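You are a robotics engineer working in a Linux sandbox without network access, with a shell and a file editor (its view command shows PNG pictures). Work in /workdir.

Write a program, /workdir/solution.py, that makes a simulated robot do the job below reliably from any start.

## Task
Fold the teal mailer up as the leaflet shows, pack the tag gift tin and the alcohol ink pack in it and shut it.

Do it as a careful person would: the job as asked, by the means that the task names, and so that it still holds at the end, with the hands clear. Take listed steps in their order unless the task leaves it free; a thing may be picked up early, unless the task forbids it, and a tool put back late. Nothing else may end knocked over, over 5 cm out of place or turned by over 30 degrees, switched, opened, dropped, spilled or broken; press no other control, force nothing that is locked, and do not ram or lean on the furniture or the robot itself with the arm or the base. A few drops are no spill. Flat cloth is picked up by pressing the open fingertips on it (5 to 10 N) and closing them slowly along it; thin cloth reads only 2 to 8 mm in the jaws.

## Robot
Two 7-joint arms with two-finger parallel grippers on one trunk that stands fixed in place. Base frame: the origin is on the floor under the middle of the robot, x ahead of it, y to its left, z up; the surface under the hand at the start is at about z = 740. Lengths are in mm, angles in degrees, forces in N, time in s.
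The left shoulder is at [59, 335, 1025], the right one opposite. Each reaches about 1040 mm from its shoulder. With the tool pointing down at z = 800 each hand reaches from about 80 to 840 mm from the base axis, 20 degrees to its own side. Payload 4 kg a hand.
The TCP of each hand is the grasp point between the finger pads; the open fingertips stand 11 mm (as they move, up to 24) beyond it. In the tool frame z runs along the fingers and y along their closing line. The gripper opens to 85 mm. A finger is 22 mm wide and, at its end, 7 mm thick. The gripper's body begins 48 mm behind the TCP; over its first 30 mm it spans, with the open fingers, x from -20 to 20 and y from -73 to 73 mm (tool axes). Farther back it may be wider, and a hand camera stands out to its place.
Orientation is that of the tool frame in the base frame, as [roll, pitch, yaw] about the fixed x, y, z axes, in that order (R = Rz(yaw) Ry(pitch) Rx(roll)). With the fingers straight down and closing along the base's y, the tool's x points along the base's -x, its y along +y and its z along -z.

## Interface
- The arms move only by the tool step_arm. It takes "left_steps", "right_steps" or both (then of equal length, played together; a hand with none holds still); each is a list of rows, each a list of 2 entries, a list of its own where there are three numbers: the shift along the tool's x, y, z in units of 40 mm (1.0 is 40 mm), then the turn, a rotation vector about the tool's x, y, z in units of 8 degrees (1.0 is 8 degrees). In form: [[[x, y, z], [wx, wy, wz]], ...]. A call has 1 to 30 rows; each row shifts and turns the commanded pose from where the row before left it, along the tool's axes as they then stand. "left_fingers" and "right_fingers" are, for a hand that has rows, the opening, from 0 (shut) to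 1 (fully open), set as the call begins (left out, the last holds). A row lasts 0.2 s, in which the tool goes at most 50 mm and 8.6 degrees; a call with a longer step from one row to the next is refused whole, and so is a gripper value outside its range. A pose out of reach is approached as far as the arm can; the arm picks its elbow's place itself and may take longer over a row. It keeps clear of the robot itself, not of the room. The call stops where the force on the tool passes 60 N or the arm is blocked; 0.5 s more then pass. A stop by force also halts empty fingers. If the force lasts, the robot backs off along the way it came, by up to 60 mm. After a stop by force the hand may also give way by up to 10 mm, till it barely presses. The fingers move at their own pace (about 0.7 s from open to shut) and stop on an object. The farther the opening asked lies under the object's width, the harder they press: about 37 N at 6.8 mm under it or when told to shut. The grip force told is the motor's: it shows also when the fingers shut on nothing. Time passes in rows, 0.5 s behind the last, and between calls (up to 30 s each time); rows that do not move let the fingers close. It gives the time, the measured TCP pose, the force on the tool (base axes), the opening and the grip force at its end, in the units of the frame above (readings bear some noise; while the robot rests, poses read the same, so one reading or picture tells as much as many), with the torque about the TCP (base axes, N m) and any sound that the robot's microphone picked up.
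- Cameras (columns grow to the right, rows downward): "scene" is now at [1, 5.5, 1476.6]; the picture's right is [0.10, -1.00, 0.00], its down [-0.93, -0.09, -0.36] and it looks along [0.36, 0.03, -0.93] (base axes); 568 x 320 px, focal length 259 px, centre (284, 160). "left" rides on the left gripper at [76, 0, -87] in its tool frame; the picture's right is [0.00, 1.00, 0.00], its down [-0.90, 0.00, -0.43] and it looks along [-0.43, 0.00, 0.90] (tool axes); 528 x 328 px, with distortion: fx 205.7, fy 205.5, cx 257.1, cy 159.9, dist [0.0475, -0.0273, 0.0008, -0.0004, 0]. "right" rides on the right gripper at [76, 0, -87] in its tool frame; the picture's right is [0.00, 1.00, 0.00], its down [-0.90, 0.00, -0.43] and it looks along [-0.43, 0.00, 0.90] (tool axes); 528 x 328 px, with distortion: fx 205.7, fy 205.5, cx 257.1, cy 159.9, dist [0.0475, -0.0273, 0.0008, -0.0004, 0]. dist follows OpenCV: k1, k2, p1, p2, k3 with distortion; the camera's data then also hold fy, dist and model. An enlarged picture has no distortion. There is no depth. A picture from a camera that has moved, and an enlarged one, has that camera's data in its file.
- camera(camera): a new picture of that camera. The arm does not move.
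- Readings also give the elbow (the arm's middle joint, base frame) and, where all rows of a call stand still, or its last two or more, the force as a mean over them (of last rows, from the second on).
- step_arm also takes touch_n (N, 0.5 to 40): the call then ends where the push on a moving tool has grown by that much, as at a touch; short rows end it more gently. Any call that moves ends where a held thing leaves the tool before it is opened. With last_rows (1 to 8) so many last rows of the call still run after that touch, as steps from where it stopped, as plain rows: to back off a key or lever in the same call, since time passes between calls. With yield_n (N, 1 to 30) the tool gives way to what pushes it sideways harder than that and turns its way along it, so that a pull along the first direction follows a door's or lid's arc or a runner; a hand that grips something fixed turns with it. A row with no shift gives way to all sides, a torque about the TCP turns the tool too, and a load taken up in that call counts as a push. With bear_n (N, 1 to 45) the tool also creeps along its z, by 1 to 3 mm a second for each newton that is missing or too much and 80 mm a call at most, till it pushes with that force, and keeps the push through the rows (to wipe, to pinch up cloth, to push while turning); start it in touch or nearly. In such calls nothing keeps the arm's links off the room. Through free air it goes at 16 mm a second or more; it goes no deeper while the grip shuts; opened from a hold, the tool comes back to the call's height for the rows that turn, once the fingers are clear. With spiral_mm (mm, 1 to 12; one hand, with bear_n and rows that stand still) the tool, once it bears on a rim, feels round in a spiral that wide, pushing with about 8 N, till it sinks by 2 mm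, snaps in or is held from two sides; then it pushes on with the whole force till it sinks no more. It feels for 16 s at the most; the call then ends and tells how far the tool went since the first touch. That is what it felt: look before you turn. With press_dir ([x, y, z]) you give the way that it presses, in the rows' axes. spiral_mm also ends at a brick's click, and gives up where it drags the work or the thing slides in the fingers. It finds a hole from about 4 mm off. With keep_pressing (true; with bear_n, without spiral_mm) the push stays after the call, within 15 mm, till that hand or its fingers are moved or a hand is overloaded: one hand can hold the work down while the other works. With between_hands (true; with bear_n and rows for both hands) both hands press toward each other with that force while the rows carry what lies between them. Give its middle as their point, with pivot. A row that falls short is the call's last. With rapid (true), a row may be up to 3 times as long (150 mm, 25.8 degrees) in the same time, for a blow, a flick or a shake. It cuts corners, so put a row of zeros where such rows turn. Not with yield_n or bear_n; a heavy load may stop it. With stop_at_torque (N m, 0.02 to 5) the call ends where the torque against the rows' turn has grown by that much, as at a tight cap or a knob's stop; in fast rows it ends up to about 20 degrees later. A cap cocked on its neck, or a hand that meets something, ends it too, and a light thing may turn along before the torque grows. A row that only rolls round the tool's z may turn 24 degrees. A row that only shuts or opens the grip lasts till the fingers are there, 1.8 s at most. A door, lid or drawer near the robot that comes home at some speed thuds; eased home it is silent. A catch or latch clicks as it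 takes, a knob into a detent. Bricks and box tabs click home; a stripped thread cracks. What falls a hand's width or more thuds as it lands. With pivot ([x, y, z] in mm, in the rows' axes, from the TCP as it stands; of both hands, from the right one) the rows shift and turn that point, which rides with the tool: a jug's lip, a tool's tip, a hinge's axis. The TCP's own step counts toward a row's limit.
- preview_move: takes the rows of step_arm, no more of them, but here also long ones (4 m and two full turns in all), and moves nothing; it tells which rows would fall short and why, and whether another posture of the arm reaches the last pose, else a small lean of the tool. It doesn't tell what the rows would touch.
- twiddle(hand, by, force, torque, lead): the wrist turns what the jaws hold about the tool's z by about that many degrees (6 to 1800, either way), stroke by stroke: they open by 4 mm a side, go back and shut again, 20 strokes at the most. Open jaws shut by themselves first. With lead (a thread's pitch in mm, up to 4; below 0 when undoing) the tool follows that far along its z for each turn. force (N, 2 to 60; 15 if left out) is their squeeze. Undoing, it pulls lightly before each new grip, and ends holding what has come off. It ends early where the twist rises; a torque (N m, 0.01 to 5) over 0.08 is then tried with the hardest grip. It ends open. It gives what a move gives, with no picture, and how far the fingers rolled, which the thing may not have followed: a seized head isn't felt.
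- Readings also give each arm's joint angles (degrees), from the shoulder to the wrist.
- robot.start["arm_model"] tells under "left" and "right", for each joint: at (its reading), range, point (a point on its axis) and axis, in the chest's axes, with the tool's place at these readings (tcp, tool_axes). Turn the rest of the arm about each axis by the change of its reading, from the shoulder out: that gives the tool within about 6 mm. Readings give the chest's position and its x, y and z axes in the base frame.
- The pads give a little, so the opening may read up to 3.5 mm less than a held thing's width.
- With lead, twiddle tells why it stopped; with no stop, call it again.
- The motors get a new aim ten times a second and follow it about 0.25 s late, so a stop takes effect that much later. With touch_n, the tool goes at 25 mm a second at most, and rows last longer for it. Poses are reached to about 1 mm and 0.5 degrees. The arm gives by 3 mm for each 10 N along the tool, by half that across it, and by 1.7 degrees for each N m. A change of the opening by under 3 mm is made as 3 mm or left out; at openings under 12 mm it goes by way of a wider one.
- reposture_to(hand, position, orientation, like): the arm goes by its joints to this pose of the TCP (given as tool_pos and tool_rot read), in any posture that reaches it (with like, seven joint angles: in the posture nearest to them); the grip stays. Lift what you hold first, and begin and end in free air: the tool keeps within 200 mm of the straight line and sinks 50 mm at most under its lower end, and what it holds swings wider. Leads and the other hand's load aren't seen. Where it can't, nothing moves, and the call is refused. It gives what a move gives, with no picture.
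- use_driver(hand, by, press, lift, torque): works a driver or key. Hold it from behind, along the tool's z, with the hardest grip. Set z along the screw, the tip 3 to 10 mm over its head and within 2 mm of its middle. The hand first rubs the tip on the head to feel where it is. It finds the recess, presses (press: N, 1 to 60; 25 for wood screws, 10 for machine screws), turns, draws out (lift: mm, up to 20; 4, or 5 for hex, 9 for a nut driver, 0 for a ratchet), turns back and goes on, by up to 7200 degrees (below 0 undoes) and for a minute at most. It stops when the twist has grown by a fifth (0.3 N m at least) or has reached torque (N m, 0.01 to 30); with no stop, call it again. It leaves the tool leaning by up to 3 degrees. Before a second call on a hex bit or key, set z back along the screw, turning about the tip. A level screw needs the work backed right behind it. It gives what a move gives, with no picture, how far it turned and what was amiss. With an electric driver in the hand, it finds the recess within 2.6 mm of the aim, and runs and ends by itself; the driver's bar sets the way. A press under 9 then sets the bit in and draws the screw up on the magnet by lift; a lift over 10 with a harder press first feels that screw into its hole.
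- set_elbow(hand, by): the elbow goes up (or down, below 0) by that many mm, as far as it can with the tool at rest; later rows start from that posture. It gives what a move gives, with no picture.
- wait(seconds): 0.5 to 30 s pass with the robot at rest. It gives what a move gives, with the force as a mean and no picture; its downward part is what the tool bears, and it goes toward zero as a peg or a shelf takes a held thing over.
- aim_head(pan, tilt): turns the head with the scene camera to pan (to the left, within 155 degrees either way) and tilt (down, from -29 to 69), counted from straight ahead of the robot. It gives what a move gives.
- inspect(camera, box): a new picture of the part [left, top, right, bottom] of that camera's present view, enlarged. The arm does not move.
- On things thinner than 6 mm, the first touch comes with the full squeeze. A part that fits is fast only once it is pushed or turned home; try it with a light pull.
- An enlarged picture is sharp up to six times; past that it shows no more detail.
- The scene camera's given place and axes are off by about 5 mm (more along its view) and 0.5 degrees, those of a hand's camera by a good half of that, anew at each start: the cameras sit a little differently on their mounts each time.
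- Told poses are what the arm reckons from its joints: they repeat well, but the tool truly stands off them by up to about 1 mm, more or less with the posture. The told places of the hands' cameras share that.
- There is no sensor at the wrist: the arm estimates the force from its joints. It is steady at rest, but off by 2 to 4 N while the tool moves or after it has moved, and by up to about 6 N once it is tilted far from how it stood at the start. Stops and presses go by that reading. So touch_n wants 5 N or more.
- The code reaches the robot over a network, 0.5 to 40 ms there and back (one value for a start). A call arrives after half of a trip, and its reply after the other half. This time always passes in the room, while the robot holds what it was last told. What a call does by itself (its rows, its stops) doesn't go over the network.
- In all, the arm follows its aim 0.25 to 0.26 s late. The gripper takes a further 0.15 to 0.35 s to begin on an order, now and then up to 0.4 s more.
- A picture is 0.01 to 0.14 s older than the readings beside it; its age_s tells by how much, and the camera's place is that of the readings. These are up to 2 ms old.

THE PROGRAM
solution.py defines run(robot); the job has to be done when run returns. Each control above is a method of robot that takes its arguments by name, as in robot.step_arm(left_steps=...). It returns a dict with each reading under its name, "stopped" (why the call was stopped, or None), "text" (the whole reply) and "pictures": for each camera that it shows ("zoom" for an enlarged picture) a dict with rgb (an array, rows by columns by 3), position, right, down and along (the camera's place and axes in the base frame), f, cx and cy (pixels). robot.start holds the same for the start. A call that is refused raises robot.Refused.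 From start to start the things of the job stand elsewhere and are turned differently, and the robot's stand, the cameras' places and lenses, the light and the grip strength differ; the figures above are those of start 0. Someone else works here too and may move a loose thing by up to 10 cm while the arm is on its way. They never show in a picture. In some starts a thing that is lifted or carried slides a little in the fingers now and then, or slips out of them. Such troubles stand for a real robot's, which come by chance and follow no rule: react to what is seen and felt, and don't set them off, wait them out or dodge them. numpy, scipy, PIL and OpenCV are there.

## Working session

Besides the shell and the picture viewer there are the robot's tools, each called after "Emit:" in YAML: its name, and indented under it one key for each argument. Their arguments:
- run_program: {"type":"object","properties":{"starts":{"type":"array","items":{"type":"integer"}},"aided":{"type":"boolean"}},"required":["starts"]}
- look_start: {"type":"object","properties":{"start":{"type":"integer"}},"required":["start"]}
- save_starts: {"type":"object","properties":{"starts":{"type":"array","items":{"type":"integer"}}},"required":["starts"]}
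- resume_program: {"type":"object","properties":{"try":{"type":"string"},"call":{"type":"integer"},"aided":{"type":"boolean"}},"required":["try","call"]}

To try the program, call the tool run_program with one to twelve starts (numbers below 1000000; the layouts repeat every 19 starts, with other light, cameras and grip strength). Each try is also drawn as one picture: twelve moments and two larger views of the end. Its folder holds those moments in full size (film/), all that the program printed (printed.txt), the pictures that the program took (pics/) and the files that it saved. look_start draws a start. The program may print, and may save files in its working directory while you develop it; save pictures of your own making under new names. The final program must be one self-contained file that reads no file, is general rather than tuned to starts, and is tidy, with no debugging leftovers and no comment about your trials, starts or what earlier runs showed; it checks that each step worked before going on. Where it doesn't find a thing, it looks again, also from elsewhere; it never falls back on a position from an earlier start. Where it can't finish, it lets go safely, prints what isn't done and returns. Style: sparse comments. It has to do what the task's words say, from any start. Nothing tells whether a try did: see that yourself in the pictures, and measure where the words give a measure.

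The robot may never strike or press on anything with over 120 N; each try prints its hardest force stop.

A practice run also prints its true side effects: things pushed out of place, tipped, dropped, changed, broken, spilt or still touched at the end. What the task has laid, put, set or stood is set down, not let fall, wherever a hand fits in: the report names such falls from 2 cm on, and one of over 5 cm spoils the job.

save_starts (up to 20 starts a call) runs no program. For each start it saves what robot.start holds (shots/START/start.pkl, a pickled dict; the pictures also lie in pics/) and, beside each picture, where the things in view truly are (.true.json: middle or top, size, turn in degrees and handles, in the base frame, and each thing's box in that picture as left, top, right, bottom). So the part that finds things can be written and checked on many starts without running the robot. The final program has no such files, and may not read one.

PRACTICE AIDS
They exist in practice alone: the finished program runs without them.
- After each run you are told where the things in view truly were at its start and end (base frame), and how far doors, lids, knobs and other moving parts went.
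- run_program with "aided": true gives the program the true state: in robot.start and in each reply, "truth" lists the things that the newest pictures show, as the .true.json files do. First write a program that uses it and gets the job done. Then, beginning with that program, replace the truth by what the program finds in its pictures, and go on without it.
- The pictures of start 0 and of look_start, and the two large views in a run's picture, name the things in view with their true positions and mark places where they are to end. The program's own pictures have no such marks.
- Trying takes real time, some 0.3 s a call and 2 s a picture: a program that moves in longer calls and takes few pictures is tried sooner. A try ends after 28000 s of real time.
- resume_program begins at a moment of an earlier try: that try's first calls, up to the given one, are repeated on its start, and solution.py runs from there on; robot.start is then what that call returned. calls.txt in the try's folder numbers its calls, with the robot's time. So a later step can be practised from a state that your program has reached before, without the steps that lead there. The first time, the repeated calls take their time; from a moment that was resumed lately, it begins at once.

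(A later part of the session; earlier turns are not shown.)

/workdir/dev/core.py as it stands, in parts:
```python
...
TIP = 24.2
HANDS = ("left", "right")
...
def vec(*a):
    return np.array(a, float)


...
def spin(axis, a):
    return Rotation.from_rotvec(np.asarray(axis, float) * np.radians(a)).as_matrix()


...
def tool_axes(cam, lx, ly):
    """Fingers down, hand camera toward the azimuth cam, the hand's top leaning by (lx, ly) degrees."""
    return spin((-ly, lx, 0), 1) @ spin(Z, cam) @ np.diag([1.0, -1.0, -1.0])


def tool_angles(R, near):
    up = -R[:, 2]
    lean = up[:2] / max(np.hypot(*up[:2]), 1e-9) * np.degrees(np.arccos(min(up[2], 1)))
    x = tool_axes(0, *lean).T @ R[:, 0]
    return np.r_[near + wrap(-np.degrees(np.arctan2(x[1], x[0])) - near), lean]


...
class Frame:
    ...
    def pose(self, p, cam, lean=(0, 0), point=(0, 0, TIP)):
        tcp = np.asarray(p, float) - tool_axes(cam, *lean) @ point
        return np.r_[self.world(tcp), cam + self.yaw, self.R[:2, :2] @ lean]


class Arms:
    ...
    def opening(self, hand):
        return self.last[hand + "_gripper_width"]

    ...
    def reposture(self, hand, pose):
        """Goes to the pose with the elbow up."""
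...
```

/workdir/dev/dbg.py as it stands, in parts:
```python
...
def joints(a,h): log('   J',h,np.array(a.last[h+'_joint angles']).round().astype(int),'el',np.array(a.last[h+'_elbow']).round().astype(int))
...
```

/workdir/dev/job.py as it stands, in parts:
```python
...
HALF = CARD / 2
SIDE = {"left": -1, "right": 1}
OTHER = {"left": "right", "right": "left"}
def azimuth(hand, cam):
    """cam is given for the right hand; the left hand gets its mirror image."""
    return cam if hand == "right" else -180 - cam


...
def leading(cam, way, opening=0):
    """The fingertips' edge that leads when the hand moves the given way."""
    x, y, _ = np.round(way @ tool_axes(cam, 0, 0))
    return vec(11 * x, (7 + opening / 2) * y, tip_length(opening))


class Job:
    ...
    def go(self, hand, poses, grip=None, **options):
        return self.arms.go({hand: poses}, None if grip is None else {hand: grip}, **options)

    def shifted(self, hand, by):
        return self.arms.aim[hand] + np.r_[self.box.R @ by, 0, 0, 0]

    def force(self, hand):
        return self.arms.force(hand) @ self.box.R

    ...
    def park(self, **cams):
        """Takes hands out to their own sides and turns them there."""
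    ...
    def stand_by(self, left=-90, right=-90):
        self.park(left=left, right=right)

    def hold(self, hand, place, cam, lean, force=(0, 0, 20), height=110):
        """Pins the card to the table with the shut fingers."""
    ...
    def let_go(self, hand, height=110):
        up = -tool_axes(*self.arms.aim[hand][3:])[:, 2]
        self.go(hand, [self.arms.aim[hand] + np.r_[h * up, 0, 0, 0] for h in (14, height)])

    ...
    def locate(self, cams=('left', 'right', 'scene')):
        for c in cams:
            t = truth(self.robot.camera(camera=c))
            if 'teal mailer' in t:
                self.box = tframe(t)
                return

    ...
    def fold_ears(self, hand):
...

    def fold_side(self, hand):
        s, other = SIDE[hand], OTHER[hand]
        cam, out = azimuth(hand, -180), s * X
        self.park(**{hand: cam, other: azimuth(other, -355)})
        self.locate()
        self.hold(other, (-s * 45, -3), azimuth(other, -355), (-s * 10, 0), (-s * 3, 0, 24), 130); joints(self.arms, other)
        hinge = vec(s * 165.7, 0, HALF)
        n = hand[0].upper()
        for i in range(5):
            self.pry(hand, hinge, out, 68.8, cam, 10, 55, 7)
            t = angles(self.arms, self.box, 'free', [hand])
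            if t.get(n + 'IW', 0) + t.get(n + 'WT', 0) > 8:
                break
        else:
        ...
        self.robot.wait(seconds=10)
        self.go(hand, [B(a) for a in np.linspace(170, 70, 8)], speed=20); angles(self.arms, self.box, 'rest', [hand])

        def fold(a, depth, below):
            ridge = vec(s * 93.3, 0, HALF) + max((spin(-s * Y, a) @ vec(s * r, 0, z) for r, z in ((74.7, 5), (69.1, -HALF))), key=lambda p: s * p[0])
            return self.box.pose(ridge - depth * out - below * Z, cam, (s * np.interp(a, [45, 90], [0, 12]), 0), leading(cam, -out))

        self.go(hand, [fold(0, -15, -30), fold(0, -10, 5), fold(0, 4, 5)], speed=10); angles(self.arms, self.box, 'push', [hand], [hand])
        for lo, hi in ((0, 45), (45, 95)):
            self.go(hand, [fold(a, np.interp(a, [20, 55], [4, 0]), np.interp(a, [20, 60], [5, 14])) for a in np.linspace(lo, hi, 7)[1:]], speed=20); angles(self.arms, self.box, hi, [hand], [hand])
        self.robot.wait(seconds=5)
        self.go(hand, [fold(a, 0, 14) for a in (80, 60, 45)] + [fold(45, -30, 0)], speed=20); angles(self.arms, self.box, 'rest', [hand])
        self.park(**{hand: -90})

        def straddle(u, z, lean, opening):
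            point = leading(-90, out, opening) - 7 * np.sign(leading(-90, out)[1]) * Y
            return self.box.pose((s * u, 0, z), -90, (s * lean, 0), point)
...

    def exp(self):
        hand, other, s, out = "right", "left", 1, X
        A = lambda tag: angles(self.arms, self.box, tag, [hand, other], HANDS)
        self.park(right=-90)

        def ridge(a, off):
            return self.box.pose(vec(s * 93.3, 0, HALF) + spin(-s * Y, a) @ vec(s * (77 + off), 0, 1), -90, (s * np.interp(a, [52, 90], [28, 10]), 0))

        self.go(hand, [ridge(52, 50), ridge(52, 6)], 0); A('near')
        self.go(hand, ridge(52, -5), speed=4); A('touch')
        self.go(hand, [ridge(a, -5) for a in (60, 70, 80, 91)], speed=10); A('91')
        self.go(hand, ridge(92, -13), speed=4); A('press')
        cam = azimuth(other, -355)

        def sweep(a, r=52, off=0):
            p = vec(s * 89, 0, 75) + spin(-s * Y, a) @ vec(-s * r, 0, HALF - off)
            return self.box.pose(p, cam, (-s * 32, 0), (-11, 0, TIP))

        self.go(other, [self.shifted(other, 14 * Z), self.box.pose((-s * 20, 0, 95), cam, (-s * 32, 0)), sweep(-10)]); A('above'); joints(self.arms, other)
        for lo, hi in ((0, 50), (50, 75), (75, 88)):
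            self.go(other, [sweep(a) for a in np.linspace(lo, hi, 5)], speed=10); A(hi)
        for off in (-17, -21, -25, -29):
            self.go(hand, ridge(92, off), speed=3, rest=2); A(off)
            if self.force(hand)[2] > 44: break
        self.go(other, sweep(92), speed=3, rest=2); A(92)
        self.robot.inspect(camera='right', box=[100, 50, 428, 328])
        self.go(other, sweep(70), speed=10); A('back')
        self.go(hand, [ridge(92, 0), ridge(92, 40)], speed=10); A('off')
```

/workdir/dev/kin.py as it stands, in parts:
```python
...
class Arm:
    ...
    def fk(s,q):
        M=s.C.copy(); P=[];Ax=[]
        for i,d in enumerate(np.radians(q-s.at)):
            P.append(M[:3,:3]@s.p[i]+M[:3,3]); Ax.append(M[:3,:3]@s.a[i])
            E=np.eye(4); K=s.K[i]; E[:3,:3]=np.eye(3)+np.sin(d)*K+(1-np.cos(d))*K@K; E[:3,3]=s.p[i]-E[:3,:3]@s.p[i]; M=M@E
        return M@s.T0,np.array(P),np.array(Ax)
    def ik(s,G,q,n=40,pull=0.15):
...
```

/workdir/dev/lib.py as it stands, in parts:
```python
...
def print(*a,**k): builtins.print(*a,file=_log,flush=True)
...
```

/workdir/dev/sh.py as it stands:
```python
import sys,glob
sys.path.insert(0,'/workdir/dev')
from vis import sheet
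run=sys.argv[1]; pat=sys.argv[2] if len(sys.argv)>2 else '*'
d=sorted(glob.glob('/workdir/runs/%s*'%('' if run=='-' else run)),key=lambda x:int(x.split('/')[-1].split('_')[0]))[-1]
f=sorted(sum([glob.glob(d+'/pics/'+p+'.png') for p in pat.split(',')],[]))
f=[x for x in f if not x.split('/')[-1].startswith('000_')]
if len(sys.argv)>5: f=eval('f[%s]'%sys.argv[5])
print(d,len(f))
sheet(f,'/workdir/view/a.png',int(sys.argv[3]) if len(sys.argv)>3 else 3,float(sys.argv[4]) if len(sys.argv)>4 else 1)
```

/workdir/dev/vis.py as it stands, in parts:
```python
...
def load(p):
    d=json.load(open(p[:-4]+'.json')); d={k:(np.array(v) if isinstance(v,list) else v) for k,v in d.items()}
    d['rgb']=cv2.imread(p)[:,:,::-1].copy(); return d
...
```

```bash
cd /workdir; dev/lg | grep "^ J"; grep "J " runs/030*/log.txt | sed 's/  */ /g' | sed -n 1,22p; cat dev/kin.py; python3 - <<'E'
import pickle,numpy as np
s=pickle.load(open('/workdir/shots/10/start.pkl','rb'))
m=s['arm_model']['right']
print(m.keys() if isinstance(m,dict) else len(m)); print(m)
E
```

```text
 J right [-6 13 -19 109 5 58 75] el [154 -346 1435]
 J right [-20 58 -32 83 -16 57 113] el [392 -457 1250]
 J right [-25 68 -64 134 -40 -48 83] el [408 -500 1190]
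 J right [11 72 -68 120 -70 -93 38] el [452 -260 1162]
 J right [26 73 -60 82 -95 -100 27] el [424 -162 1152]
 J right [3 53 -71 139 -71 -76 44] el [391 -324 1284]
 J right [ -5 13 -18 110 5 58 76] el [ 153 -344 1435]
 J right [-21 55 -29 89 -22 52 102] el [ 380 -458 1266]
 J right [-20 54 -52 126 -50 -22 83] el [ 372 -455 1279]
 J right [ 14 55 -53 114 -87 -65 48] el [ 394 -257 1270]
 J right [ 30 66 -46 76 -112 -89 42] el [ 397 -148 1200]
 J right [ -3 38 -63 130 -85 -49 62] el [ 317 -354 1358]
 J right [ -7 13 -20 109 6 58 74] el [ 153 -347 1435]
 J right [ 22 27 -18 116 22 35 34] el [ 236 -265 1401]
 J right [ 15 37 -28 113 40 34 69] el [ 307 -271 1361]
 J right [ 10 43 -41 108 50 42 109] el [ 341 -288 1335]
 J right [ 8 47 -50 108 58 49 142] el [ 363 -292 1314]
 J right [ 5 32 -46 106 36 51 102] el [ 278 -317 1385]
 J left [-31 61 -44 88 -4 51 90] el [ 371 522 1233]
 J left [-18 48 -42 128 -28 -15 60] el [ 352 433 1310]
 J left [ 23 45 -32 118 -90 -47 47] el [ 335 222 1324]
 J left [ 35 59 -29 80 -124 -78 47] el [ 360 130 1242]
 J left [ 12 25 -34 133 -83 -27 59] el [ 233 301 1407]
 J left [ -7 13 -20 110 5 58 74] el [ 153 347 1435]
 J left [ 19 26 -18 118 22 34 37] el [ 231 276 1405]
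 J left [ 12 36 -28 115 40 32 71] el [ 302 283 1366]
 J left [ 7 42 -41 111 50 41 111] el [ 337 303 1340]
 J left [ 5 46 -50 110 58 47 143] el [ 360 310 1320]
import numpy as np, pickle
from scipy.spatial.transform import Rotation as Rot
class Arm:
    def __init__(s,start,h):
        m=start['arm_model'][h]; s.h=h; s.at=np.array(m['at']); s.rng=np.array(m['range'])
        s.C=np.eye(4); s.C[:3,3]=start['chest position']
        s.p=np.array(m['point']); s.a=np.array(m['axis']); s.a/=np.linalg.norm(s.a,axis=1)[:,None]
        s.T0=np.eye(4); s.T0[:3,:3]=Rot.from_matrix(np.array(m['tool_axes']).T).as_matrix(); s.T0[:3,3]=m['tcp']
        s.K=[np.array([[0,-a[2],a[1]],[a[2],0,-a[0]],[-a[1],a[0],0]]) for a in s.a]
    def fk(s,q):
        M=s.C.copy(); P=[];Ax=[]
        for i,d in enumerate(np.radians(q-s.at)):
            P.append(M[:3,:3]@s.p[i]+M[:3,3]); Ax.append(M[:3,:3]@s.a[i])
            E=np.eye(4); K=s.K[i]; E[:3,:3]=np.eye(3)+np.sin(d)*K+(1-np.cos(d))*K@K; E[:3,3]=s.p[i]-E[:3,:3]@s.p[i]; M=M@E
        return M@s.T0,np.array(P),np.array(Ax)
    def ik(s,G,q,n=40,pull=0.15):
        q=np.array(q,float); lo,hi=s.rng.T; mid=(lo+hi)/2; half=(hi-lo)/2
        for it in range(n):
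            M,P,Ax=s.fk(q)
            e=np.r_[G[:3,3]-M[:3,3],300*Rot.from_matrix(G[:3,:3]@M[:3,:3].T).as_rotvec()]
            J=np.vstack([np.cross(Ax,M[:3,3]-P).T,300*Ax.T])
            Ji=J.T@np.linalg.inv(J@J.T+100*np.eye(6))
            x=(q-mid)/half; g=-np.sign(x)*np.maximum(abs(x)-0.8,0)*2
            el=np.r_[np.cross(Ax[:3],P[3]-P[:3])[:,2],0,0,0,0]/400*pull
            k=min(1,60/max(np.linalg.norm(e),1e-9))
            dq=Ji@e*k+(np.eye(7)-Ji@J)@(g+el)*(0.5 if it<n-5 else 0)
            q=np.clip(q+np.degrees(dq),lo,hi)
        M,P,_=s.fk(q)
        return q,np.linalg.norm(G[:3,3]-M[:3,3])+5*np.degrees(Rot.from_matrix(G[:3,:3]@M[:3,:3].T).magnitude()),P
dict_keys(['at', 'range', 'point', 'axis', 'slides', 'tcp', 'tool_axes'])
{'at': [-17.33, 28.06, -52.49, 77.94, 22.16, 84.51, 146.09], 'range': [[-175.0, 175.0], [-126.0, 126.0], [-175.0, 175.0], [2.0, 145.0], [-175.0, 175.0], [-117.0, 117.0], [-175.0, 175.0]], 'point': [[60.0, -330.0, -128.4], [58.4, -335.1, 0.0], [151.0, -370.7, 185.6], [242.4, -395.1, 373.7], [411.5, -274.5, 356.1], [499.0, -215.6, 345.9], [499.1, -215.8, 178.5]], 'axis': [[0.0, 0.0, 1.0], [0.2978, 0.9546, 0.0], [-0.4491, 0.1401, -0.8824], [-0.4868, 0.7898, 0.3732], [-0.8265, -0.5547, 0.0957], [-0.5575, 0.8302, -0.0024], [-0.0013, 0.002, 1.0]], 'slides': [False, False, False, False, False, False, False], 'tcp': [499.3, -216.1, 36.4], 'tool_axes': [[-1.0, 0.0005, -0.0013], [0.0005, 1.0, -0.002], [0.0013, -0.002, -1.0]]}
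```

```bash
cd /workdir; python3 - <<'E'
import sys; sys.path.insert(0,'dev')
from kin import *
np.set_printoptions(precision=0,suppress=True)
s=pickle.load(open('shots/10/start.pkl','rb')); A=Arm(s,'right')
q0=np.array([3,53,-71,139,-71,-76,44.]); q1=np.array([-6,13,-19,109,5,58,75.])
M,P,_=A.fk(q0); print('tcp',M[:3,3],'wrist',P[5],'axis',M[:3,2]*100)
for d in ((0,0,0),(0,0,120),(40,0,200)):
    G=M.copy(); G[:3,3]+=d; q,e,P=A.ik(G,q0,pull=0); print(d,q,e,P[3])
    for t in np.linspace(0,1,6):
        m,P,_=A.fk(q+(q1-q)*t); print('   ',m[:3,3],P[3])
E
```

```text
tcp [420. -99. 850.] wrist [ 230. -133. 1091.] axis [ 61.  11. -78.]
(0, 0, 0) [  3.  53. -72. 139. -71. -77.  44.] 1.7841772648064934e-11 [ 395. -323. 1280.]
    [420. -99. 850.] [ 395. -323. 1280.]
    [444. -14. 867.] [ 356. -333. 1324.]
    [455.  24. 894.] [ 311. -341. 1363.]
    [452.  -4. 908.] [ 261. -345. 1394.]
    [ 443. -107.  920.] [ 208. -347. 1418.]
    [ 414. -268.  963.] [ 152. -345. 1435.]
(0, 0, 120) [-14.  35. -89. 130. -95. -67.  68.] 6.202313496196906e-13 [ 288. -397. 1372.]
    [420. -99. 970.] [ 288. -397. 1372.]
    [ 471.   -7. 1000.] [ 263. -384. 1389.]
    [ 484.   39. 1017.] [ 237. -372. 1404.]
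    [471.  17. 997.] [ 210. -361. 1417.]
    [450. -90. 961.] [ 181. -352. 1427.]
    [ 414. -268.  963.] [ 152. -345. 1435.]
(40, 0, 200) [ -25.   33.  -98.  116. -105.  -68.   89.] 4.752825192151259e-13 [ 256. -434. 1383.]
    [ 460.  -99. 1050.] [ 256. -434. 1383.]
    [ 537.  -19. 1091.] [ 239. -410. 1397.]
    [ 549.   32. 1103.] [ 220. -389. 1409.]
    [ 519.   22. 1058.] [ 199. -371. 1420.]
    [473. -82. 987.] [ 176. -356. 1428.]
    [ 414. -268.  963.] [ 152. -345. 1435.]
```

```bash
cd /workdir; for r in 028 029; do echo "--- $r"; dev/lg $r | grep -v "^ J" | tail -22 | cut -c1-150; done; sed -n '/def fold_ear/,/let_go/p' runs/029*/solution.py | head -30
```

```text
--- 028
 >> free t=116.3 BW=72 LBE=-0.8 RBE=-0.8 RLW=1.3 M[1. 1. 1.] y-90 t0
 pry felt 5.3 lag 2.8 depth 6.7
 NEAR t=119.7 hands 19 mm at row 7/8
 >> pried t=121.8 BW=72 FW=38 LBE=-0.8 RBE=-0.8 RLW=1.3 M[1. -0. 1.] y-90 t0 | r e[-0.5 -6.6 0.8] F[4.4 -11.1 4.2]
 >> free t=122.8 BW=72 FW=13 LBE=-0.8 RBE=-0.8 RLW=1.3 M[1. -0. 1.] y-90 t0
 NEAR t=124.6 hands 16 mm at row 13/14
 >> top t=128.4 BW=72 FW=137 LBE=-0.8 LFE=-3.1 RBE=-0.8 RFE=-3.1 RLW=1.3 M[0. 0. 1.] y-90 t0 | r e[-1. -1.4 2.7] F[0.3 -4.9 3.8]
 NEAR t=128.4 hands 16 mm at row 0/10
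 >> rest t=146.4 BW=72 FW=82 LBE=-0.8 LFE=-1.0 RBE=-0.8 RFE=-1.0 RLW=1.3 M[0. 0. 1.] y-90 t0
== fold_ears("right")
hold t=158.6 | l e[1.5 2.2 7.7] F[0.3 -1.9 17.6] w0.0 j29,51
 >> over t=164.2 LBE=-1.1 LFE=-1.0 LLW=-6 LOW=2.4 LWT=2.0 RBE=36 RFE=-1.0 RIW=2.6 RLW=12 ROW=-9 RWT=3.0 M[-22. -2. 6.] y-91 t3 | r e[23. 6.3 14.3] F[3
 >> rest t=170.1 BW=94 FW=81 LBE=-1.4 LFE=-1.0 LLW=-1.4 LWT=1.1 RBE=36 RIW=1.2 RLW=4.8 RWT=1.2 M[-15. -10. 1.] y-94 t0 | r e[-0.3 -0.2 0.2] F[1.5 -2.3
 >> over t=175.7 FW=109 LBE=-1.4 LFE=-6 LLW=-9 LOW=-1.1 LWT=2.0 RBE=17 RFE=17 RLW=4.8 ROW=-4.0 RWT=3.3 M[-17. 16. 5.] y-84 t1 | r e[7.1 -2.1 0.1] F[11
 >> rest t=182.1 BW=99 FW=82 LBE=-1.4 LFE=-1.1 LLW=-10 LOW=-1.6 LWT=1.8 RFE=5 RIW=1.1 RLW=4.8 RWT=1.5 M[-14. 19. 3.] y-83 t0 | r e[-1. 0.4 -0.7] F[0.5
== fold_ears("left")
hold t=189.7 | r e[-0.5 0.7 8.4] F[0.8 -3.5 17.4] w0.0 j-53,-51
 >> over t=195.3 BW=73 LBE=103 LFE=-1.1 LLW=65 LOW=-1.0 LWT=0.6 RBE=17 RFE=7 RIW=1.1 ROW=4.5 RWT=1.5 M[7.6 -2.6 9. ] y-77 t5 | l e[-2.1 -1.2 -0.2] F[-
 >> rest t=201.5 LBE=57 LFE=-1.1 LLW=35 LWT=0.6 RBE=17 RFE=5 RIW=1.0 RLW=4.5 RWT=1.5 M[6.6 -2.4 1. ] y-77 t0 | l e[0.1 0.1 0.1] F[1.3 1.7 0.6]
 >> over t=207.1 FW=108 LBE=57 LFE=3.4 LIW=0.8 LWT=1.1 RBE=17 RFE=-1.2 RIW=1.0 RLW=4.5 RWT=1.4 M[6.5 21.1 1. ] y-85 t0 | l e[0.2 -0.4 0.1] F[-1.2 -1.5
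 >> rest t=212.7 BW=74 FW=82 LFE=3.4 LIW=0.8 LWT=1.1 RBE=17 RFE=2.6 RIW=1.0 RLW=4.5 RWT=1.4 M[5.8 22.3 1. ] y-86 t0 | l e[0.5 0.7 0.4] F[0.8 0.9 -0.3]
== stand_by()
--- 029
== fold_ears("right")
hold t=157.3 | l e[0.1 1.9 5.7] F[-0.3 -1.4 15.2] w0.0 j26,67
 >> pinch w2.6 t=162.5 BW=79 LBE=-0.8 LFE=-1.0 RFE=-1.0 RLW=1.2 M[0. 0. 2.] y-90 t0 | r e[0. 0.1 0.5] F[3.3 -1.4 -1.2]
 >> over t=171.3 BW=80 FW=82 LBE=-0.7 LFE=-1.0 RBE=142 RFE=-1.0 RLW=1.2 M[-0. -2. 1.] y-91 t0 | r e[1.2 -2.7 1. ] F[1.6 0.3 4.8]
 >> rest t=188.5 FW=82 LBE=-0.7 LFE=-1.0 RBE=80 RFE=-1.0 RLW=1.2 M[-0. -1. 1.] y-90 t0 | r e[-0.2 -1.6 0.6] F[-0. -0.5 -0.7]
 >> pinch w2.6 t=195.9 FW=83 LBE=-0.7 LFE=-1.0 RBE=80 M[-0. -1. 2.] y-91 t0 | r e[-0.5 -1.4 -0. ] F[0.3 1.1 1.1]
 >> over t=201.8 BW=80 FW=83 LBE=-0.7 LFE=-1.0 RBE=80 RFE=142 RLW=1.2 M[-0. -1. 2.] y-90 t0 | r e[-0.9 -0.5 0.1] F[-2.6 1.5 2. ]
 >> rest t=218.3 FW=82 LBE=-0.7 LFE=-0.9 LOW=-0.8 RBE=80 RFE=80 RLW=1.2 M[-0. -2. 2.] y-91 t0 | r e[0.8 -1.6 0.2] F[1.1 2. -0.3]
== fold_ears("left")
hold t=227.6 | r e[-0.2 1.7 5.8] F[1.8 -3.1 13.6] w0.0 j-54,-42
 >> pinch w2.6 t=232.5 BW=79 LBE=-0.7 LFE=-0.9 RBE=80 RFE=80 M[-0. 1. 2.] y-91 t0 | l e[0.4 0.3 -0.7] F[-0.5 0.4 0.8]
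 >> over t=241.2 BW=80 FW=82 LBE=142 LFE=-0.9 RBE=80 RFE=80 M[0. 0. 1.] y-90 t0 | l e[-1.5 -1.5 -0.4] F[-2.7 0.5 1.8]
 >> rest t=258.0 FW=82 LBE=80 LFE=-0.9 RBE=80 RFE=80 M[-0. 1. 2.] y-91 t0 | l e[0.1 -1. -0.7] F[1. 2. 0.5]
 >> pinch w2.6 t=266.0 FW=83 LBE=80 RBE=80 RFE=80 RLW=1.1 M[-0. 1. 2.] y-91 t0 | l e[-0.4 -0.1 -1. ] F[1.7 0.5 0.7]
 TEXT t=267.6 left hand out of reach, approached as far as the arm can: row 3 (row 3: joint 6, 7 at its end (1 is at the shoulder); short by 5.0 mm an
ABORT
    def fold_ears(self, hand):
        s, other = SIDE[hand], OTHER[hand]
        cam = azimuth(hand, -180)
        self.stand_by(0, -180)
        self.locate()
        self.hold(other, (-s * 200, -5), azimuth(other, -180), (-s * 12, 0), (0, 0, 15))
        for back, lean, reach, z, tilt in ((1, 41, 35, 21, 11), (-1, 0, 32, 36, 7)):
            def at(a, off=0):
                turn = spin(X, -back * tilt) @ spin(Z, -s * back * a)
                angles = tool_angles(turn @ tool_axes(cam, s * lean, 0), cam - s * back * a)
                p = vec(s * 89.8, back * 56.5, HALF) + turn @ vec(s * reach, 0, z)
                return self.box.pose(p, angles[0], angles[1:], (0, 0, TIP + off))

            self.go(hand, [at(0, 110), at(0, 50)], 45); joints(self.arms, hand)
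            self.go(hand, at(0), speed=20)
            self.go(hand, [], 0, rest=3)
            angles(self.arms, self.box, 'pinch w%.1f' % self.arms.opening(hand), [hand], [hand])
            for lo, hi in ((0, 50), (50, 100), (100, 142)):
                self.go(hand, [at(a) for a in np.linspace(lo, hi, 8)[1:]]); joints(self.arms, hand)
            angles(self.arms, self.box, 'over', [hand], [hand])
            self.robot.wait(seconds=10)
            self.go(hand, [at(a) for a in np.linspace(135, 80, 8)])
            self.go(hand, [], 24, rest=2)
            self.go(hand, at(80, 90)); joints(self.arms, hand)
            angles(self.arms, self.box, 'rest', [hand], [hand])
            self.go(hand, self.box.pose((s * 150, -60, 130), cam))
        self.let_go(other, 130)
```

```bash
cd /workdir; python3 - <<'E'
s=open('dev/job.py').read()
a=s.index("    def fold_ears(self, hand):"); b=s.index("    def fold_side(self, hand):")
s=s[:a]+'''    def fold_ears(self, hand):
        s, other = SIDE[hand], OTHER[hand]
        cam = azimuth(hand, -180)
        self.stand_by(0, -180)
        self.locate()
        self.hold(other, (-s * 200, -5), azimuth(other, -180), (-s * 12, 0), (0, 0, 15))
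        for back, lean, reach, z, top in ((1, 41, 36, 21, 145), (-1, 0, 38, 38, 148)):
            def at(a, off=0):
                turn = spin(X, -back * 1) @ spin(Z, -s * back * a)
                angles = tool_angles(turn @ tool_axes(cam, s * lean, 0), cam - s * back * a)
                p = vec(s * 89.8, back * 56.5, HALF) + turn @ vec(s * reach, 0, z)
                return self.box.pose(p, angles[0], angles[1:], (0, 0, TIP + off))

            self.go(hand, [at(-15, 110), at(-15, 50)], 45); joints(self.arms, hand)
            self.go(hand, at(-15), speed=20)
            self.go(hand, [], 0, rest=3)
            angles(self.arms, self.box, 'pinch w%.1f' % self.arms.opening(hand), [hand], [hand])
            for lo, hi in ((-15, 50), (50, 100), (100, top)):
                self.go(hand, [at(a) for a in np.linspace(lo, hi, 8)[1:]]); joints(self.arms, hand)
            angles(self.arms, self.box, 'over', [hand], [hand])
            self.robot.wait(seconds=4)
            self.go(hand, [at(a) for a in np.linspace(135, 90, 7)])
            self.go(hand, [], 24, rest=2)
            self.go(hand, at(90, 90)); joints(self.arms, hand)
            angles(self.arms, self.box, 'rest', [hand, 'scene'], [hand])
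            if back > 0:
                self.go(hand, self.shifted(hand, 125 * Z)); joints(self.arms, hand)
                self.arms.reposture(hand, self.box.pose((s * 200, -70, 230), cam))
        self.let_go(other, 130)

'''+s[b:]
a=s.index("        for lo, hi in ((0, 45), (45, 95)):"); b=s.index("    def exp(self):")
s=s[:a]+'''        for lo, hi in ((0, 45), (45, 86)):
            self.go(hand, [fold(a, np.interp(a, [20, 55], [4, 0]), np.interp(a, [20, 60], [5, 14])) for a in np.linspace(lo, hi, 7)[1:]], speed=20); angles(self.arms, self.box, hi, [hand], [hand])
        self.robot.wait(seconds=4)
        self.go(hand, [fold(a, 0, 14) for a in (75, 60, 45)] + [fold(45, -30, 0)], speed=20); angles(self.arms, self.box, 'rest', [hand], [hand])
        self.park(**{hand: -90})
        self.roll(hand)

    def roll(self, hand):
        s, other = SIDE[hand], OTHER[hand]
        A = lambda tag: angles(self.arms, self.box, tag, [hand, other], HANDS)

        def ridge(a, off):
            return self.box.pose(vec(s * 93.3, 0, HALF) + spin(-s * Y, a) @ vec(s * (77 + off), 0, 1), -90, (s * np.interp(a, [48, 90], [30, 10]), 0))

        self.go(hand, [ridge(48, 50), ridge(48, 6)], 0); A('near')
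        self.go(hand, ridge(48, -5), speed=4); A('touch')
        self.go(hand, [ridge(a, -5) for a in (60, 70, 80, 89)], speed=10); A('89')
        self.go(hand, ridge(90, -12), speed=4); A('press')
        cam = azimuth(other, -355)

        def sweep(a, r=52, off=0):
            p = vec(s * 88, 0, 74) + spin(-s * Y, a) @ vec(-s * r, 0, HALF - off)
            return self.box.pose(p, cam, (-s * 33, 0), (-11, 0, TIP))

        self.go(other, [self.shifted(other, 24 * Z), self.box.pose((-s * 20, 0, 95), cam, (-s * 33, 0)), sweep(-14)]); A('above'); joints(self.arms, other)
        for lo, hi in ((0, 50), (50, 75), (75, 86)):
            self.go(other, [sweep(a) for a in np.linspace(lo, hi, 5)], speed=10); A(hi)
        for off in (-17, -21, -25, -29):
            self.go(hand, ridge(92, off), speed=3, rest=2); A(off)
            if self.force(hand)[2] > 44: break
        self.go(other, sweep(92), speed=3, rest=2); A(92)
        self.robot.inspect(camera=hand, box=[100, 50, 428, 328])
        self.go(other, sweep(70), speed=10); A('back')
        self.go(hand, [ridge(92, 0), ridge(92, 40)], speed=10); A('off')

'''
open('dev/job.py','w').write(s)
E
dev/mk 'fold_ears("right")' 'fold_ears("left")' 'stand_by()' 'fold_side("right")'
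```

```text
(no output)
```

Emit:
resume_program:
  try: "042_start10"
  call: 99
  aided: true

```text
start 10: the program ran to its end; ended at 364 s after 162 calls; force stops 0; side effects: order mailer right inner is still touched; picture: runs/044_start10/film.png
truly, at the start (base frame, mm): teal mailer middle [390.0, 22.0, 741.0], turned -80.0 degrees; tag gift tin middle [386.0, 327.0, 748.0], turned -40.0 degrees; teal mailer inside top [393.0, 23.0, 743.0], turned -80.0 degrees; alcohol ink pack middle [401.0, -374.0, 754.0], turned -28.0 degrees; teal mailer left back ear middle [458.0, 151.0, 741.0], turned to 0.0 degrees (shut 90.0, open 0.0); teal mailer left lid wing middle [549.0, 159.0, 741.0], turned to 0.0 degrees (shut 90.0, open 0.0); teal mailer left inner wall middle [355.0, 222.0, 741.0], turned to 0.0 degrees (shut 90.0, open 0.0); teal mailer left wall top middle [361.0, 186.0, 741.0], turned to 0.0 degrees (shut 90.0, open 0.0); teal mailer left outer wall middle [368.0, 148.0, 741.0], turned to -0.0 degrees (shut 90.0, open 0.0); teal mailer right inner wall middle [424.0, -178.0, 741.0], turned to 0.0 degrees (shut 90.0, open 0.0); teal mailer right wall top middle [418.0, -141.0, 741.0], turned to 0.0 degrees (shut 90.0, open 0.0); teal mailer right back ear middle [498.0, -76.0, 741.0], turned to 0.0 degrees (shut 90.0, open 0.0); teal mailer back wall middle [479.0, 38.0, 741.0], turned to -0.0 degrees (shut 90.0, open 0.0); teal mailer lid middle [567.0, 53.0, 741.0], turned to -0.0 degrees (shut 90.0, open 0.0); teal mailer right outer wall middle [411.0, -104.0, 741.0], turned to -0.0 degrees (shut 90.0, open 0.0); teal mailer right lid wing middle [586.0, -53.0, 741.0], turned to 0.0 degrees (shut 90.0, open 0.0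)
truly, at the end (base frame, mm): teal mailer middle [472.0, 2.0, 741.0], turned -90.0 degrees; tag gift tin middle [386.0, 327.0, 748.0], turned -40.0 degrees; teal mailer inside top [476.0, 2.0, 743.0], turned -90.0 degrees; alcohol ink pack middle [401.0, -374.0, 754.0], turned -28.0 degrees; teal mailer right inner wall middle [472.0, -71.0, 786.0], turned to 99.7 degrees (shut 90.0, open 0.0); teal mailer right outer wall middle [472.0, -92.0, 776.0], turned to 88.0 degrees (shut 90.0, open 0.0); teal mailer right front ear middle [439.0, -88.0, 776.0], turned to 89.3 degrees (shut 90.0, open 0.0); teal mailer right wall top middle [472.0, -91.0, 813.0], turned to 51.8 degrees (shut 90.0, open 0.0); teal mailer front wall middle [414.0, 2.0, 776.0], turned to 87.3 degrees (shut 90.0, open 0.0); teal mailer back wall middle [532.0, 2.0, 776.0], turned to 84.4 degrees (shut 90.0, open 0.0); teal mailer right lid wing middle [541.0, -106.0, 865.0], turned to 1.0 degrees (shut 90.0, open 0.0); teal mailer lid middle [542.0, 2.0, 865.0], turned to -0.8 degrees (shut 90.0, open 0.0); teal mailer tuck flap middle [551.0, 2.0, 950.0], turned to -0.2 degrees (shut 90.0, open 0.0); teal mailer left front ear middle [440.0, 94.0, 776.0], turned to 84.9 degrees (shut 90.0, open 0.0); teal mailer left outer wall middle [473.0, 130.0, 742.0], turned to 0.1 degrees (shut 90.0, open 0.0); teal mailer left wall top middle [473.0, 168.0, 742.0], turned to -0.3 degrees (shut 90.0, open 0.0)
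truly, parts that move: teal mailer left back ear turns from 90 (shut) to 0 (open) degrees: 0 at the start, -18.2 to 144.3 on the way, 82.3 at the end; teal mailer left lid wing turns from 90 (shut) to 0 (open) degrees: 0 at the start, 0 to 0 on the way, 0 at the end; teal mailer left inner wall turns from 90 (shut) to 0 (open) degrees: 0 at the start, 0 to 1.1 on the way, 0.2 at the end; teal mailer left wall top turns from 90 (shut) to 0 (open) degrees: 0 at the start, -0.4 to 0.8 on the way, -0.3 at the end; teal mailer left outer wall turns from 90 (shut) to 0 (open) degrees: -0 at the start, -2.5 to 0.2 on the way, 0.1 at the end; teal mailer right inner wall turns from 90 (shut) to 0 (open) degrees: 0 at the start, 0 to 154.3 on the way, 99.7 at the end; teal mailer right wall top turns from 90 (shut) to 0 (open) degrees: 0 at the start, -0.4 to 72.8 on the way, 51.8 at the end; teal mailer right back ear turns from 90 (shut) to 0 (open) degrees: 0 at the start, -18.2 to 144.3 on the way, 89.2 at the end
```

```bash
cd /workdir; dev/lg | grep -v "NEAR" | cut -c1-170
```

```text
== fold_ears("right")
 reposture 8.1 s
 J right [-5 13 -18 109 5 58 76] el [153 -344 1435]
hold t=150.7 | l e[-0.3 0.7 5.9] F[-0.6 -1.9 16.2] w0.0 j26,65
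 J right [-20 58 -32 84 -15 56 114] el [390 -460 1252]
 >> pinch w2.6 t=155.7 BW=89 LBE=-18 LFE=-19 LOW=-2.5 RBE=-15 RFE=-19 M[0. 0. 3.] y-90 t1 | r e[-0.5 -0.9 -0.1] F[-0.1 -1.6 1.6]
 J right [-25 70 -65 135 -39 -52 84] el [413 -502 1177]
 J right [11 74 -70 120 -69 -96 38] el [456 -261 1148]
 J right [27 73 -59 80 -96 -100 26] el [421 -154 1151]
 >> over t=165.7 FW=88 LOW=0.0 LID=-7 RBE=144 M[1. -1. 1.] y-91 t0 | r e[2. -0.3 1.3] F[5. -0.7 4.1]
 J right [13 55 -69 133 -79 -84 35] el [393 -262 1273]
 >> rest t=176.0 LID=-0.9 RBE=83 M[1. -0. 2.] y-90 t0 | r e[-0. -0.8 0.7] F[-0.3 -0.8 -0.6]
 J right [0 40 -87 124 -97 -82 57] el [323 -341 1353]
 reposture 8.1 s
 J right [7 13 -19 103 4 65 63] el [150 -325 1436]
 J right [22 28 -15 111 12 41 32] el [247 -263 1396]
 >> pinch w2.6 t=189.9 RFE=-14 M[1. -0. 2.] y-90 t0 | r e[0.3 -0.2 -0.2] F[-1. -0.1 -0.2]
 J right [10 41 -31 105 31 42 81] el [331 -288 1344]
 J right [7 47 -44 100 43 50 120] el [364 -301 1314]
 J right [6 52 -54 100 52 56 157] el [389 -306 1286]
 >> over t=197.2 RFE=148 M[0. 1. 2.] y-90 t0 | r e[2. 0.7 0. ] F[3.3 0.1 0.5]
 J right [3 38 -48 96 33 60 118] el [318 -324 1357]
 >> rest t=206.6 RFE=86 M[0. 1. 2.] y-90 t0 | r e[1.2 0.7 0.6] F[-0.4 1.2 0.8]
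== fold_ears("left")
hold t=217.4 | r e[0.1 0.7 4.8] F[1.5 -3.7 12.4] w0.0 j26,62
 J left [-29 63 -46 83 1 56 103] el [383 516 1221]
 >> pinch w3.3 t=222.4 LBE=-15 M[0. 0. 2.] y-90 t0 | l e[-0.6 -0.1 -1.1] F[-0.6 1.8 -0.6]
 J left [-24 60 -53 136 -27 -41 70] el [389 483 1238]
 J left [13 65 -59 124 -71 -84 33] el [431 256 1210]
 J left [25 72 -57 84 -98 -98 25] el [423 168 1163]
 >> over t=232.5 LBE=144 LID=-4.8 M[-1. 1. 2.] y-90 t0 | l e[-0.4 -1. -0.7] F[0.7 -1.5 2. ]
 J left [11 53 -68 136 -77 -81 34] el [387 278 1285]
 >> rest t=242.8 LBE=83 M[-1. 1. 2.] y-90 t0 | l e[-0.8 -0.2 -0.2] F[0.1 2.3 0.9]
 J left [-4 36 -87 126 -98 -77 58] el [302 360 1368]
 reposture 7.8 s
 J left [4 11 -18 104 4 65 67] el [142 330 1438]
 J left [19 27 -14 113 11 40 35] el [242 273 1400]
 >> pinch w3.3 t=256.7 LFE=-15 M[0. 0. 2.] y-90 t0 | l e[-0.4 0. -0.3] F[0.4 2.4 0.2]
 J left [8 40 -30 108 31 40 83] el [326 299 1349]
 J left [4 46 -43 103 43 48 121] el [359 315 1321]
 J left [2 51 -54 103 52 54 158] el [383 324 1294]
 >> over t=263.9 LFE=148 LID=-1.1 M[0. 1. 2.] y-90 t0 | l e[-0.9 0.3 0. ] F[-0.5 2. 0.8]
 J left [0 37 -48 98 33 58 120] el [310 337 1363]
 >> rest t=273.3 LFE=85 M[0. 1. 2.] y-90 t0 | l e[-0.7 1. 0.7] F[0.8 0.3 -1.1]
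== stand_by()
== fold_side("right")
hold t=295.9 | l e[-0. 3.3 11.3] F[-2.2 -0.5 21.3] w0.0 j29,-111
 J left [24 44 -8 102 -4 29 -111] el [328 218 1329]
 pry felt 6.6 lag 5.3 depth 4.9
 >> pried t=302.4 BW=86 RIW=49 RWT=6 M[0. 0. 1.] y-90 t0 | r e[4.7 -0.7 3.5] F[10.2 -2.7 10.3]
 >> free t=303.3 RIW=20 RWT=-0.4 M[0. 0. 1.] y-90 t0
 >> 60 t=307.5 RIW=44 ROW=6 RWT=11 M[0. 0. 1.] y-90 t0 | r e[0.5 0.3 -0.7] F[1. -0. -1.3]
 >> 120 t=309.1 RIW=109 ROW=10 RWT=12 M[0. 0. 1.] y-90 t0 | r e[0.4 -0.2 0.2] F[3.1 0.3 -1.1]
 >> 180 t=310.6 RIW=154 ROW=-0.1 RWT=26 M[0. 0. 1.] y-90 t0 | r e[-1.2 0.2 5.6] F[1.4 -3.3 13.3]
 >> rest t=323.2 RIW=92 RWT=12 M[0. 0. 1.] y-90 t0
 >> push t=325.4 RIW=96 M[0. 0. 1.] y-90 t0 | r e[6.5 -0.2 -0.8] F[10. -0.2 2.5]
 >> 45 t=327.1 RIW=93 ROW=47 RWT=14 M[-2. 1. 1.] y-90 t0 | r e[1.5 -0.1 -1.1] F[1.6 -0.4 0.3]
 >> 86 t=329.0 RBE=88 ROW=83 M[-2. 1. 1.] y-90 t0 | r e[0.3 0.3 -1. ] F[2.7 0.1 0. ]
 >> rest t=335.1 RBE=83 ROW=45 M[-2. 1. 1.] y-90 t0 | r e[0.6 -0.2 -0.3] F[0.7 -0. -0.5]
 >> near t=341.8 M[-2. 1. 1.] y-90 t0 | l e[-0.9 3.7 11.2] F[-3. -0.7 22. ] | r e[-0.4 -0.5 -0.6] F[1.3 -1.9 -0.8]
 >> touch t=342.9 RIW=101 M[-2. 1. 1.] y-90 t0 | l e[-0.8 3.7 11.2] F[-3.2 -0.7 22. ] | r e[1.8 0.5 1.3] F[7. -2.3 4. ]
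 >> 89 t=345.1 BW=84 RBE=89 RFE=89 ROW=86 RWT=16 M[-2. 1. 1.] y-90 t0 | l e[-0.8 3.7 11.2] F[-3.1 -0.8 21.8] | r e[-1.2 1.1 3.9] F[1.7 -0.6 8.5]
 >> press t=346.0 RIW=108 ROW=87 RWT=22 M[-2. 1. 1.] y-90 t0 | l e[-0.8 3.7 11.2] F[-3.1 -0.4 21.5] | r e[-2.7 1.3 10.3] F[1.7 -3.5 19.6]
 >> above t=348.0 M[-2. 1. 1.] y-90 t0 | l e[-0.1 0.4 -0.7] F[-0.1 0.1 -0.5] | r e[-2.8 1.4 10.2] F[1.5 -3.6 19.5]
 J left [-1 44 -34 105 -17 24 -93] el [349 340 1330]
 >> 50 t=350.6 RIW=118 M[-2. 1. 2.] y-90 t0 | l e[-0.3 0.7 -1. ] F[-1. 0.7 1.3] | r e[-2.9 1.5 9.9] F[1.2 -3.5 19. ]
 >> 75 t=352.1 RIW=131 ROW=90 RWT=32 M[-1. 1. 7.] y-90 t4 | l e[-1.9 1. -0.7] F[-3.1 0.3 0.2] | r e[-2.7 1.6 8.9] F[0.8 -3.2 17.3]
 >> 86 t=353.7 RIW=125 RWT=48 M[-1. 1. 10.] y-90 t5 | l e[-2.8 0.6 -1.4] F[-4.6 0.6 -1.4] | r e[-1.7 1.7 8. ] F[1.6 -2.6 15.8]
 >> -17 t=355.1 RIW=106 RWT=70 M[-1. 2. 8.] y-90 t4 | l e[-1.1 0.6 -1.1] F[-2.5 0.8 -2.7] | r e[-2.8 2.2 10.5] F[2.2 -2.3 20.3]
 >> -21 t=356.4 RIW=102 RWT=72 M[3. 2. 9.] y-90 t5 | l e[-1.3 0.9 -1. ] F[-2.9 0.6 -3.8] | r e[-2.2 2.7 12. ] F[3.5 -1.3 23.6]
 >> -25 t=357.8 M[3. 2. 8.] y-90 t4 | l e[-1.6 1. -1.2] F[-3.6 1. -3.6] | r e[-3. 3. 16.] F[4.1 -3.4 31.6]
 >> -29 t=359.1 M[3. 3. 7.] y-90 t3 | l e[-2. 1.2 -1.2] F[-4.3 1.2 -3.8] | r e[-3.9 3.2 19.8] F[4.5 -5.5 39.4]
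 >> 92 t=360.5 M[4. 3. 10.] y-90 t6 | l e[-3.4 1.7 -1. ] F[-7.8 1.3 -2.6] | r e[-0.9 3.6 19.8] F[8.2 -6.6 40.2]
 >> back t=361.6 M[3. 3. 4.] y-90 t1 | l e[-0.4 0.5 -0.1] F[1.1 0.8 -0.2] | r e[-6.3 3.7 19.6] F[-1.2 -4.5 37.4]
 >> off t=363.7 RIW=100 ROW=88 RWT=52 M[9. 1. 1.] y-90 t0 | l e[-0.3 1. -0.4] F[0.7 0.9 0. ] | r e[-1.2 -0.1 -0.9] F[-1.2 -0.1 -0.5]
```

```bash
cd /workdir; ls runs/044*/pics | grep png | tail -8 | tr '\n' ' '; python3 dev/sh.py 044 '*' 3 0.9 '-7:-4'
```

```text
289_left.png 291_right.png 292_left.png 293_zoom.png 295_right.png 296_left.png 298_right.png 299_left.png /workdir/runs/044_start10 3
```

View /workdir/view/a.png

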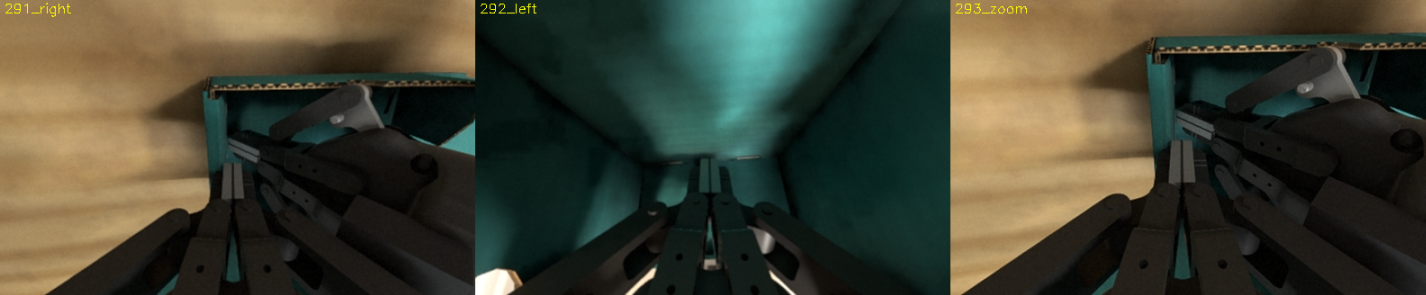

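```bash
cd /workdir; awk '$2>272 && $2<292' runs/044*/calls.txt | tr '\n' ';'; python3 - <<'E'
s=open('dev/job.py').read()
s=s.replace("self.park(**{hand: cam, other: azimuth(other, -355)})","self.park(**{hand: cam, other: azimuth(other, -45)})")
s=s.replace("self.hold(other, (-s * 45, -3), azimuth(other, -355), (-s * 10, 0), (-s * 3, 0, 24), 130)","self.hold(other, (-s * 34, -6), azimuth(other, -45), (-s * 8, 0), (-s * 3, 0, 24), 130)")
s=s.replace("        self.roll(hand)\n","        self.squeeze(hand)\n")
s+='''
    def preload(self, hand, e):
        self.arms.aim[hand] = self.shifted(hand, -vec(*e))

    def squeeze(self, hand):
        s, other = SIDE[hand], OTHER[hand]
        out = s * X
        A = lambda tag: angles(self.arms, self.box, '%s w%.1f g%.0f L%.0f' % (tag, self.arms.opening(hand), self.arms.last[hand + '_grip_force'], self.force(other)[2]), [hand], [hand])

        def straddle(u, z, lean, opening):
            point = leading(-90, out, opening) - 7 * np.sign(leading(-90, out)[1]) * Y
            return self.box.pose((s * u, 0, z), -90, (s * lean, 0), point)

        self.go(hand, [straddle(180, 120, 20, 55), straddle(165, 36, 35, 55)], 55); A('near')
        self.go(hand, [straddle(125, 50, 35, 55), straddle(97, 52, 35, 55)], speed=12); A('up')
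        self.go(hand, [straddle(97, 48, 10, 55), straddle(98, 32, 3, 55)], speed=10); A('down')
        self.go(hand, straddle(112, 30, 0, 55), speed=8); A('mid')
        self.go(hand, [], 30, rest=5); A('30')
        self.go(hand, self.box.pose((s * 89.8, 0, 26), -90), speed=3); A('centre')
        self.go(hand, [], 0, rest=30); A('shut')
        for z in (20, 14, 8, 2):
            self.go(hand, self.box.pose((s * 89.8, 0, z), -90), speed=3, rest=3); A(z)
        self.go(hand, [], 30, rest=3); A('open')
        self.go(hand, self.shifted(hand, 100 * Z)); A('done')
'''
open('dev/job.py','w').write(s)
E
dev/mk 'fold_side("right")'
```

```text
173 273.3 s step_arm;174 273.3 s camera;175 273.3 s camera;176 274.9 s step_arm;177 277.2 s step_arm;178 280.3 s step_arm;179 281.4 s step_arm;180 287.9 s step_arm;181 289.6 s step_arm;182 289.6 s camera;
```

Emit:
resume_program:
  try: "044_start10"
  call: 179
  aided: true

```text
start 10: the program ran to its end; ended at 362 s after 64 calls; force stops 0; side effects: order mailer is still touched; picture: runs/045_start10/film.png
truly, at the start (base frame, mm): teal mailer middle [390.0, 22.0, 741.0], turned -80.0 degrees; tag gift tin middle [386.0, 327.0, 748.0], turned -40.0 degrees; teal mailer inside top [393.0, 23.0, 743.0], turned -80.0 degrees; alcohol ink pack middle [401.0, -374.0, 754.0], turned -28.0 degrees; teal mailer left back ear middle [458.0, 151.0, 741.0], turned to 0.0 degrees (shut 90.0, open 0.0); teal mailer left lid wing middle [549.0, 159.0, 741.0], turned to 0.0 degrees (shut 90.0, open 0.0); teal mailer left inner wall middle [355.0, 222.0, 741.0], turned to 0.0 degrees (shut 90.0, open 0.0); teal mailer left wall top middle [361.0, 186.0, 741.0], turned to 0.0 degrees (shut 90.0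, open 0.0); teal mailer left outer wall middle [368.0, 148.0, 741.0], turned to -0.0 degrees (shut 90.0, open 0.0); teal mailer right inner wall middle [424.0, -178.0, 741.0], turned to 0.0 degrees (shut 90.0, open 0.0); teal mailer right wall top middle [418.0, -141.0, 741.0], turned to 0.0 degrees (shut 90.0, open 0.0); teal mailer right back ear middle [498.0, -76.0, 741.0], turned to 0.0 degrees (shut 90.0, open 0.0); teal mailer back wall middle [479.0, 38.0, 741.0], turned to -0.0 degrees (shut 90.0, open 0.0); teal mailer lid middle [567.0, 53.0, 741.0], turned to -0.0 degrees (shut 90.0, open 0.0); teal mailer right outer wall middle [411.0, -104.0, 741.0], turned to -0.0 degrees (shut 90.0, open 0.0); teal mailer right lid wing middle [586.0, -53.0, 741.0], turned to 0.0 degrees (shut 90.0, open 0.0)
truly, at the end (base frame, mm): teal mailer middle [470.0, 10.0, 741.0], turned -90.0 degrees; tag gift tin middle [386.0, 327.0, 748.0], turned -40.0 degrees; teal mailer inside top [474.0, 10.0, 743.0], turned -90.0 degrees; alcohol ink pack middle [401.0, -374.0, 754.0], turned -28.0 degrees; teal mailer right inner wall middle [470.0, -94.0, 809.0], turned to 86.2 degrees (shut 90.0, open 0.0); teal mailer front wall middle [412.0, 10.0, 776.0], turned to 87.4 degrees (shut 90.0, open 0.0); teal mailer back wall middle [530.0, 10.0, 776.0], turned to 85.2 degrees (shut 90.0, open 0.0); teal mailer right lid wing middle [537.0, -98.0, 865.0], turned to 1.0 degrees (shut 90.0, open 0.0); teal mailer left front ear middle [438.0, 102.0, 776.0], turned to 84.9 degrees (shut 90.0, open 0.0); teal mailer left back ear middle [505.0, 103.0, 777.0], turned to 83.0 degrees (shut 90.0, open 0.0); teal mailer right wall top middle [470.0, -127.0, 799.0], turned to 30.0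 degrees (shut 90.0, open 0.0); teal mailer right front ear middle [437.0, -82.0, 776.0], turned to 85.6 degrees (shut 90.0, open 0.0); teal mailer right outer wall middle [470.0, -105.0, 769.0], turned to 51.6 degrees (shut 90.0, open 0.0); teal mailer left outer wall middle [471.0, 138.0, 742.0], turned to 0.1 degrees (shut 90.0, open 0.0); teal mailer lid middle [538.0, 10.0, 865.0], turned to -0.7 degrees (shut 90.0, open 0.0); teal mailer tuck flap middle [546.0, 10.0, 950.0], turned to -0.2 degrees (shut 90.0, open 0.0)
truly, parts that move: teal mailer left back ear turns from 90 (shut) to 0 (open) degrees: 0 at the start, -18.2 to 144.3 on the way, 83 at the end; teal mailer left lid wing turns from 90 (shut) to 0 (open) degrees: 0 at the start, 0 to 0 on the way, 0 at the end; teal mailer left inner wall turns from 90 (shut) to 0 (open) degrees: 0 at the start, 0 to 1.1 on the way, 0.3 at the end; teal mailer left wall top turns from 90 (shut) to 0 (open) degrees: 0 at the start, -0.4 to 0.8 on the way, -0.3 at the end; teal mailer left outer wall turns from 90 (shut) to 0 (open) degrees: -0 at the start, -2.5 to 0.4 on the way, 0.1 at the end; teal mailer right inner wall turns from 90 (shut) to 0 (open) degrees: 0 at the start, 0 to 154.3 on the way, 86.2 at the end; teal mailer right wall top turns from 90 (shut) to 0 (open) degrees: 0 at the start, -0.6 to 60.9 on the way, 30 at the end; teal mailer right back ear turns from 90 (shut) to 0 (open) degrees: 0 at the start, -18.2 to 144.3 on the way, 83.3 at the end
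```

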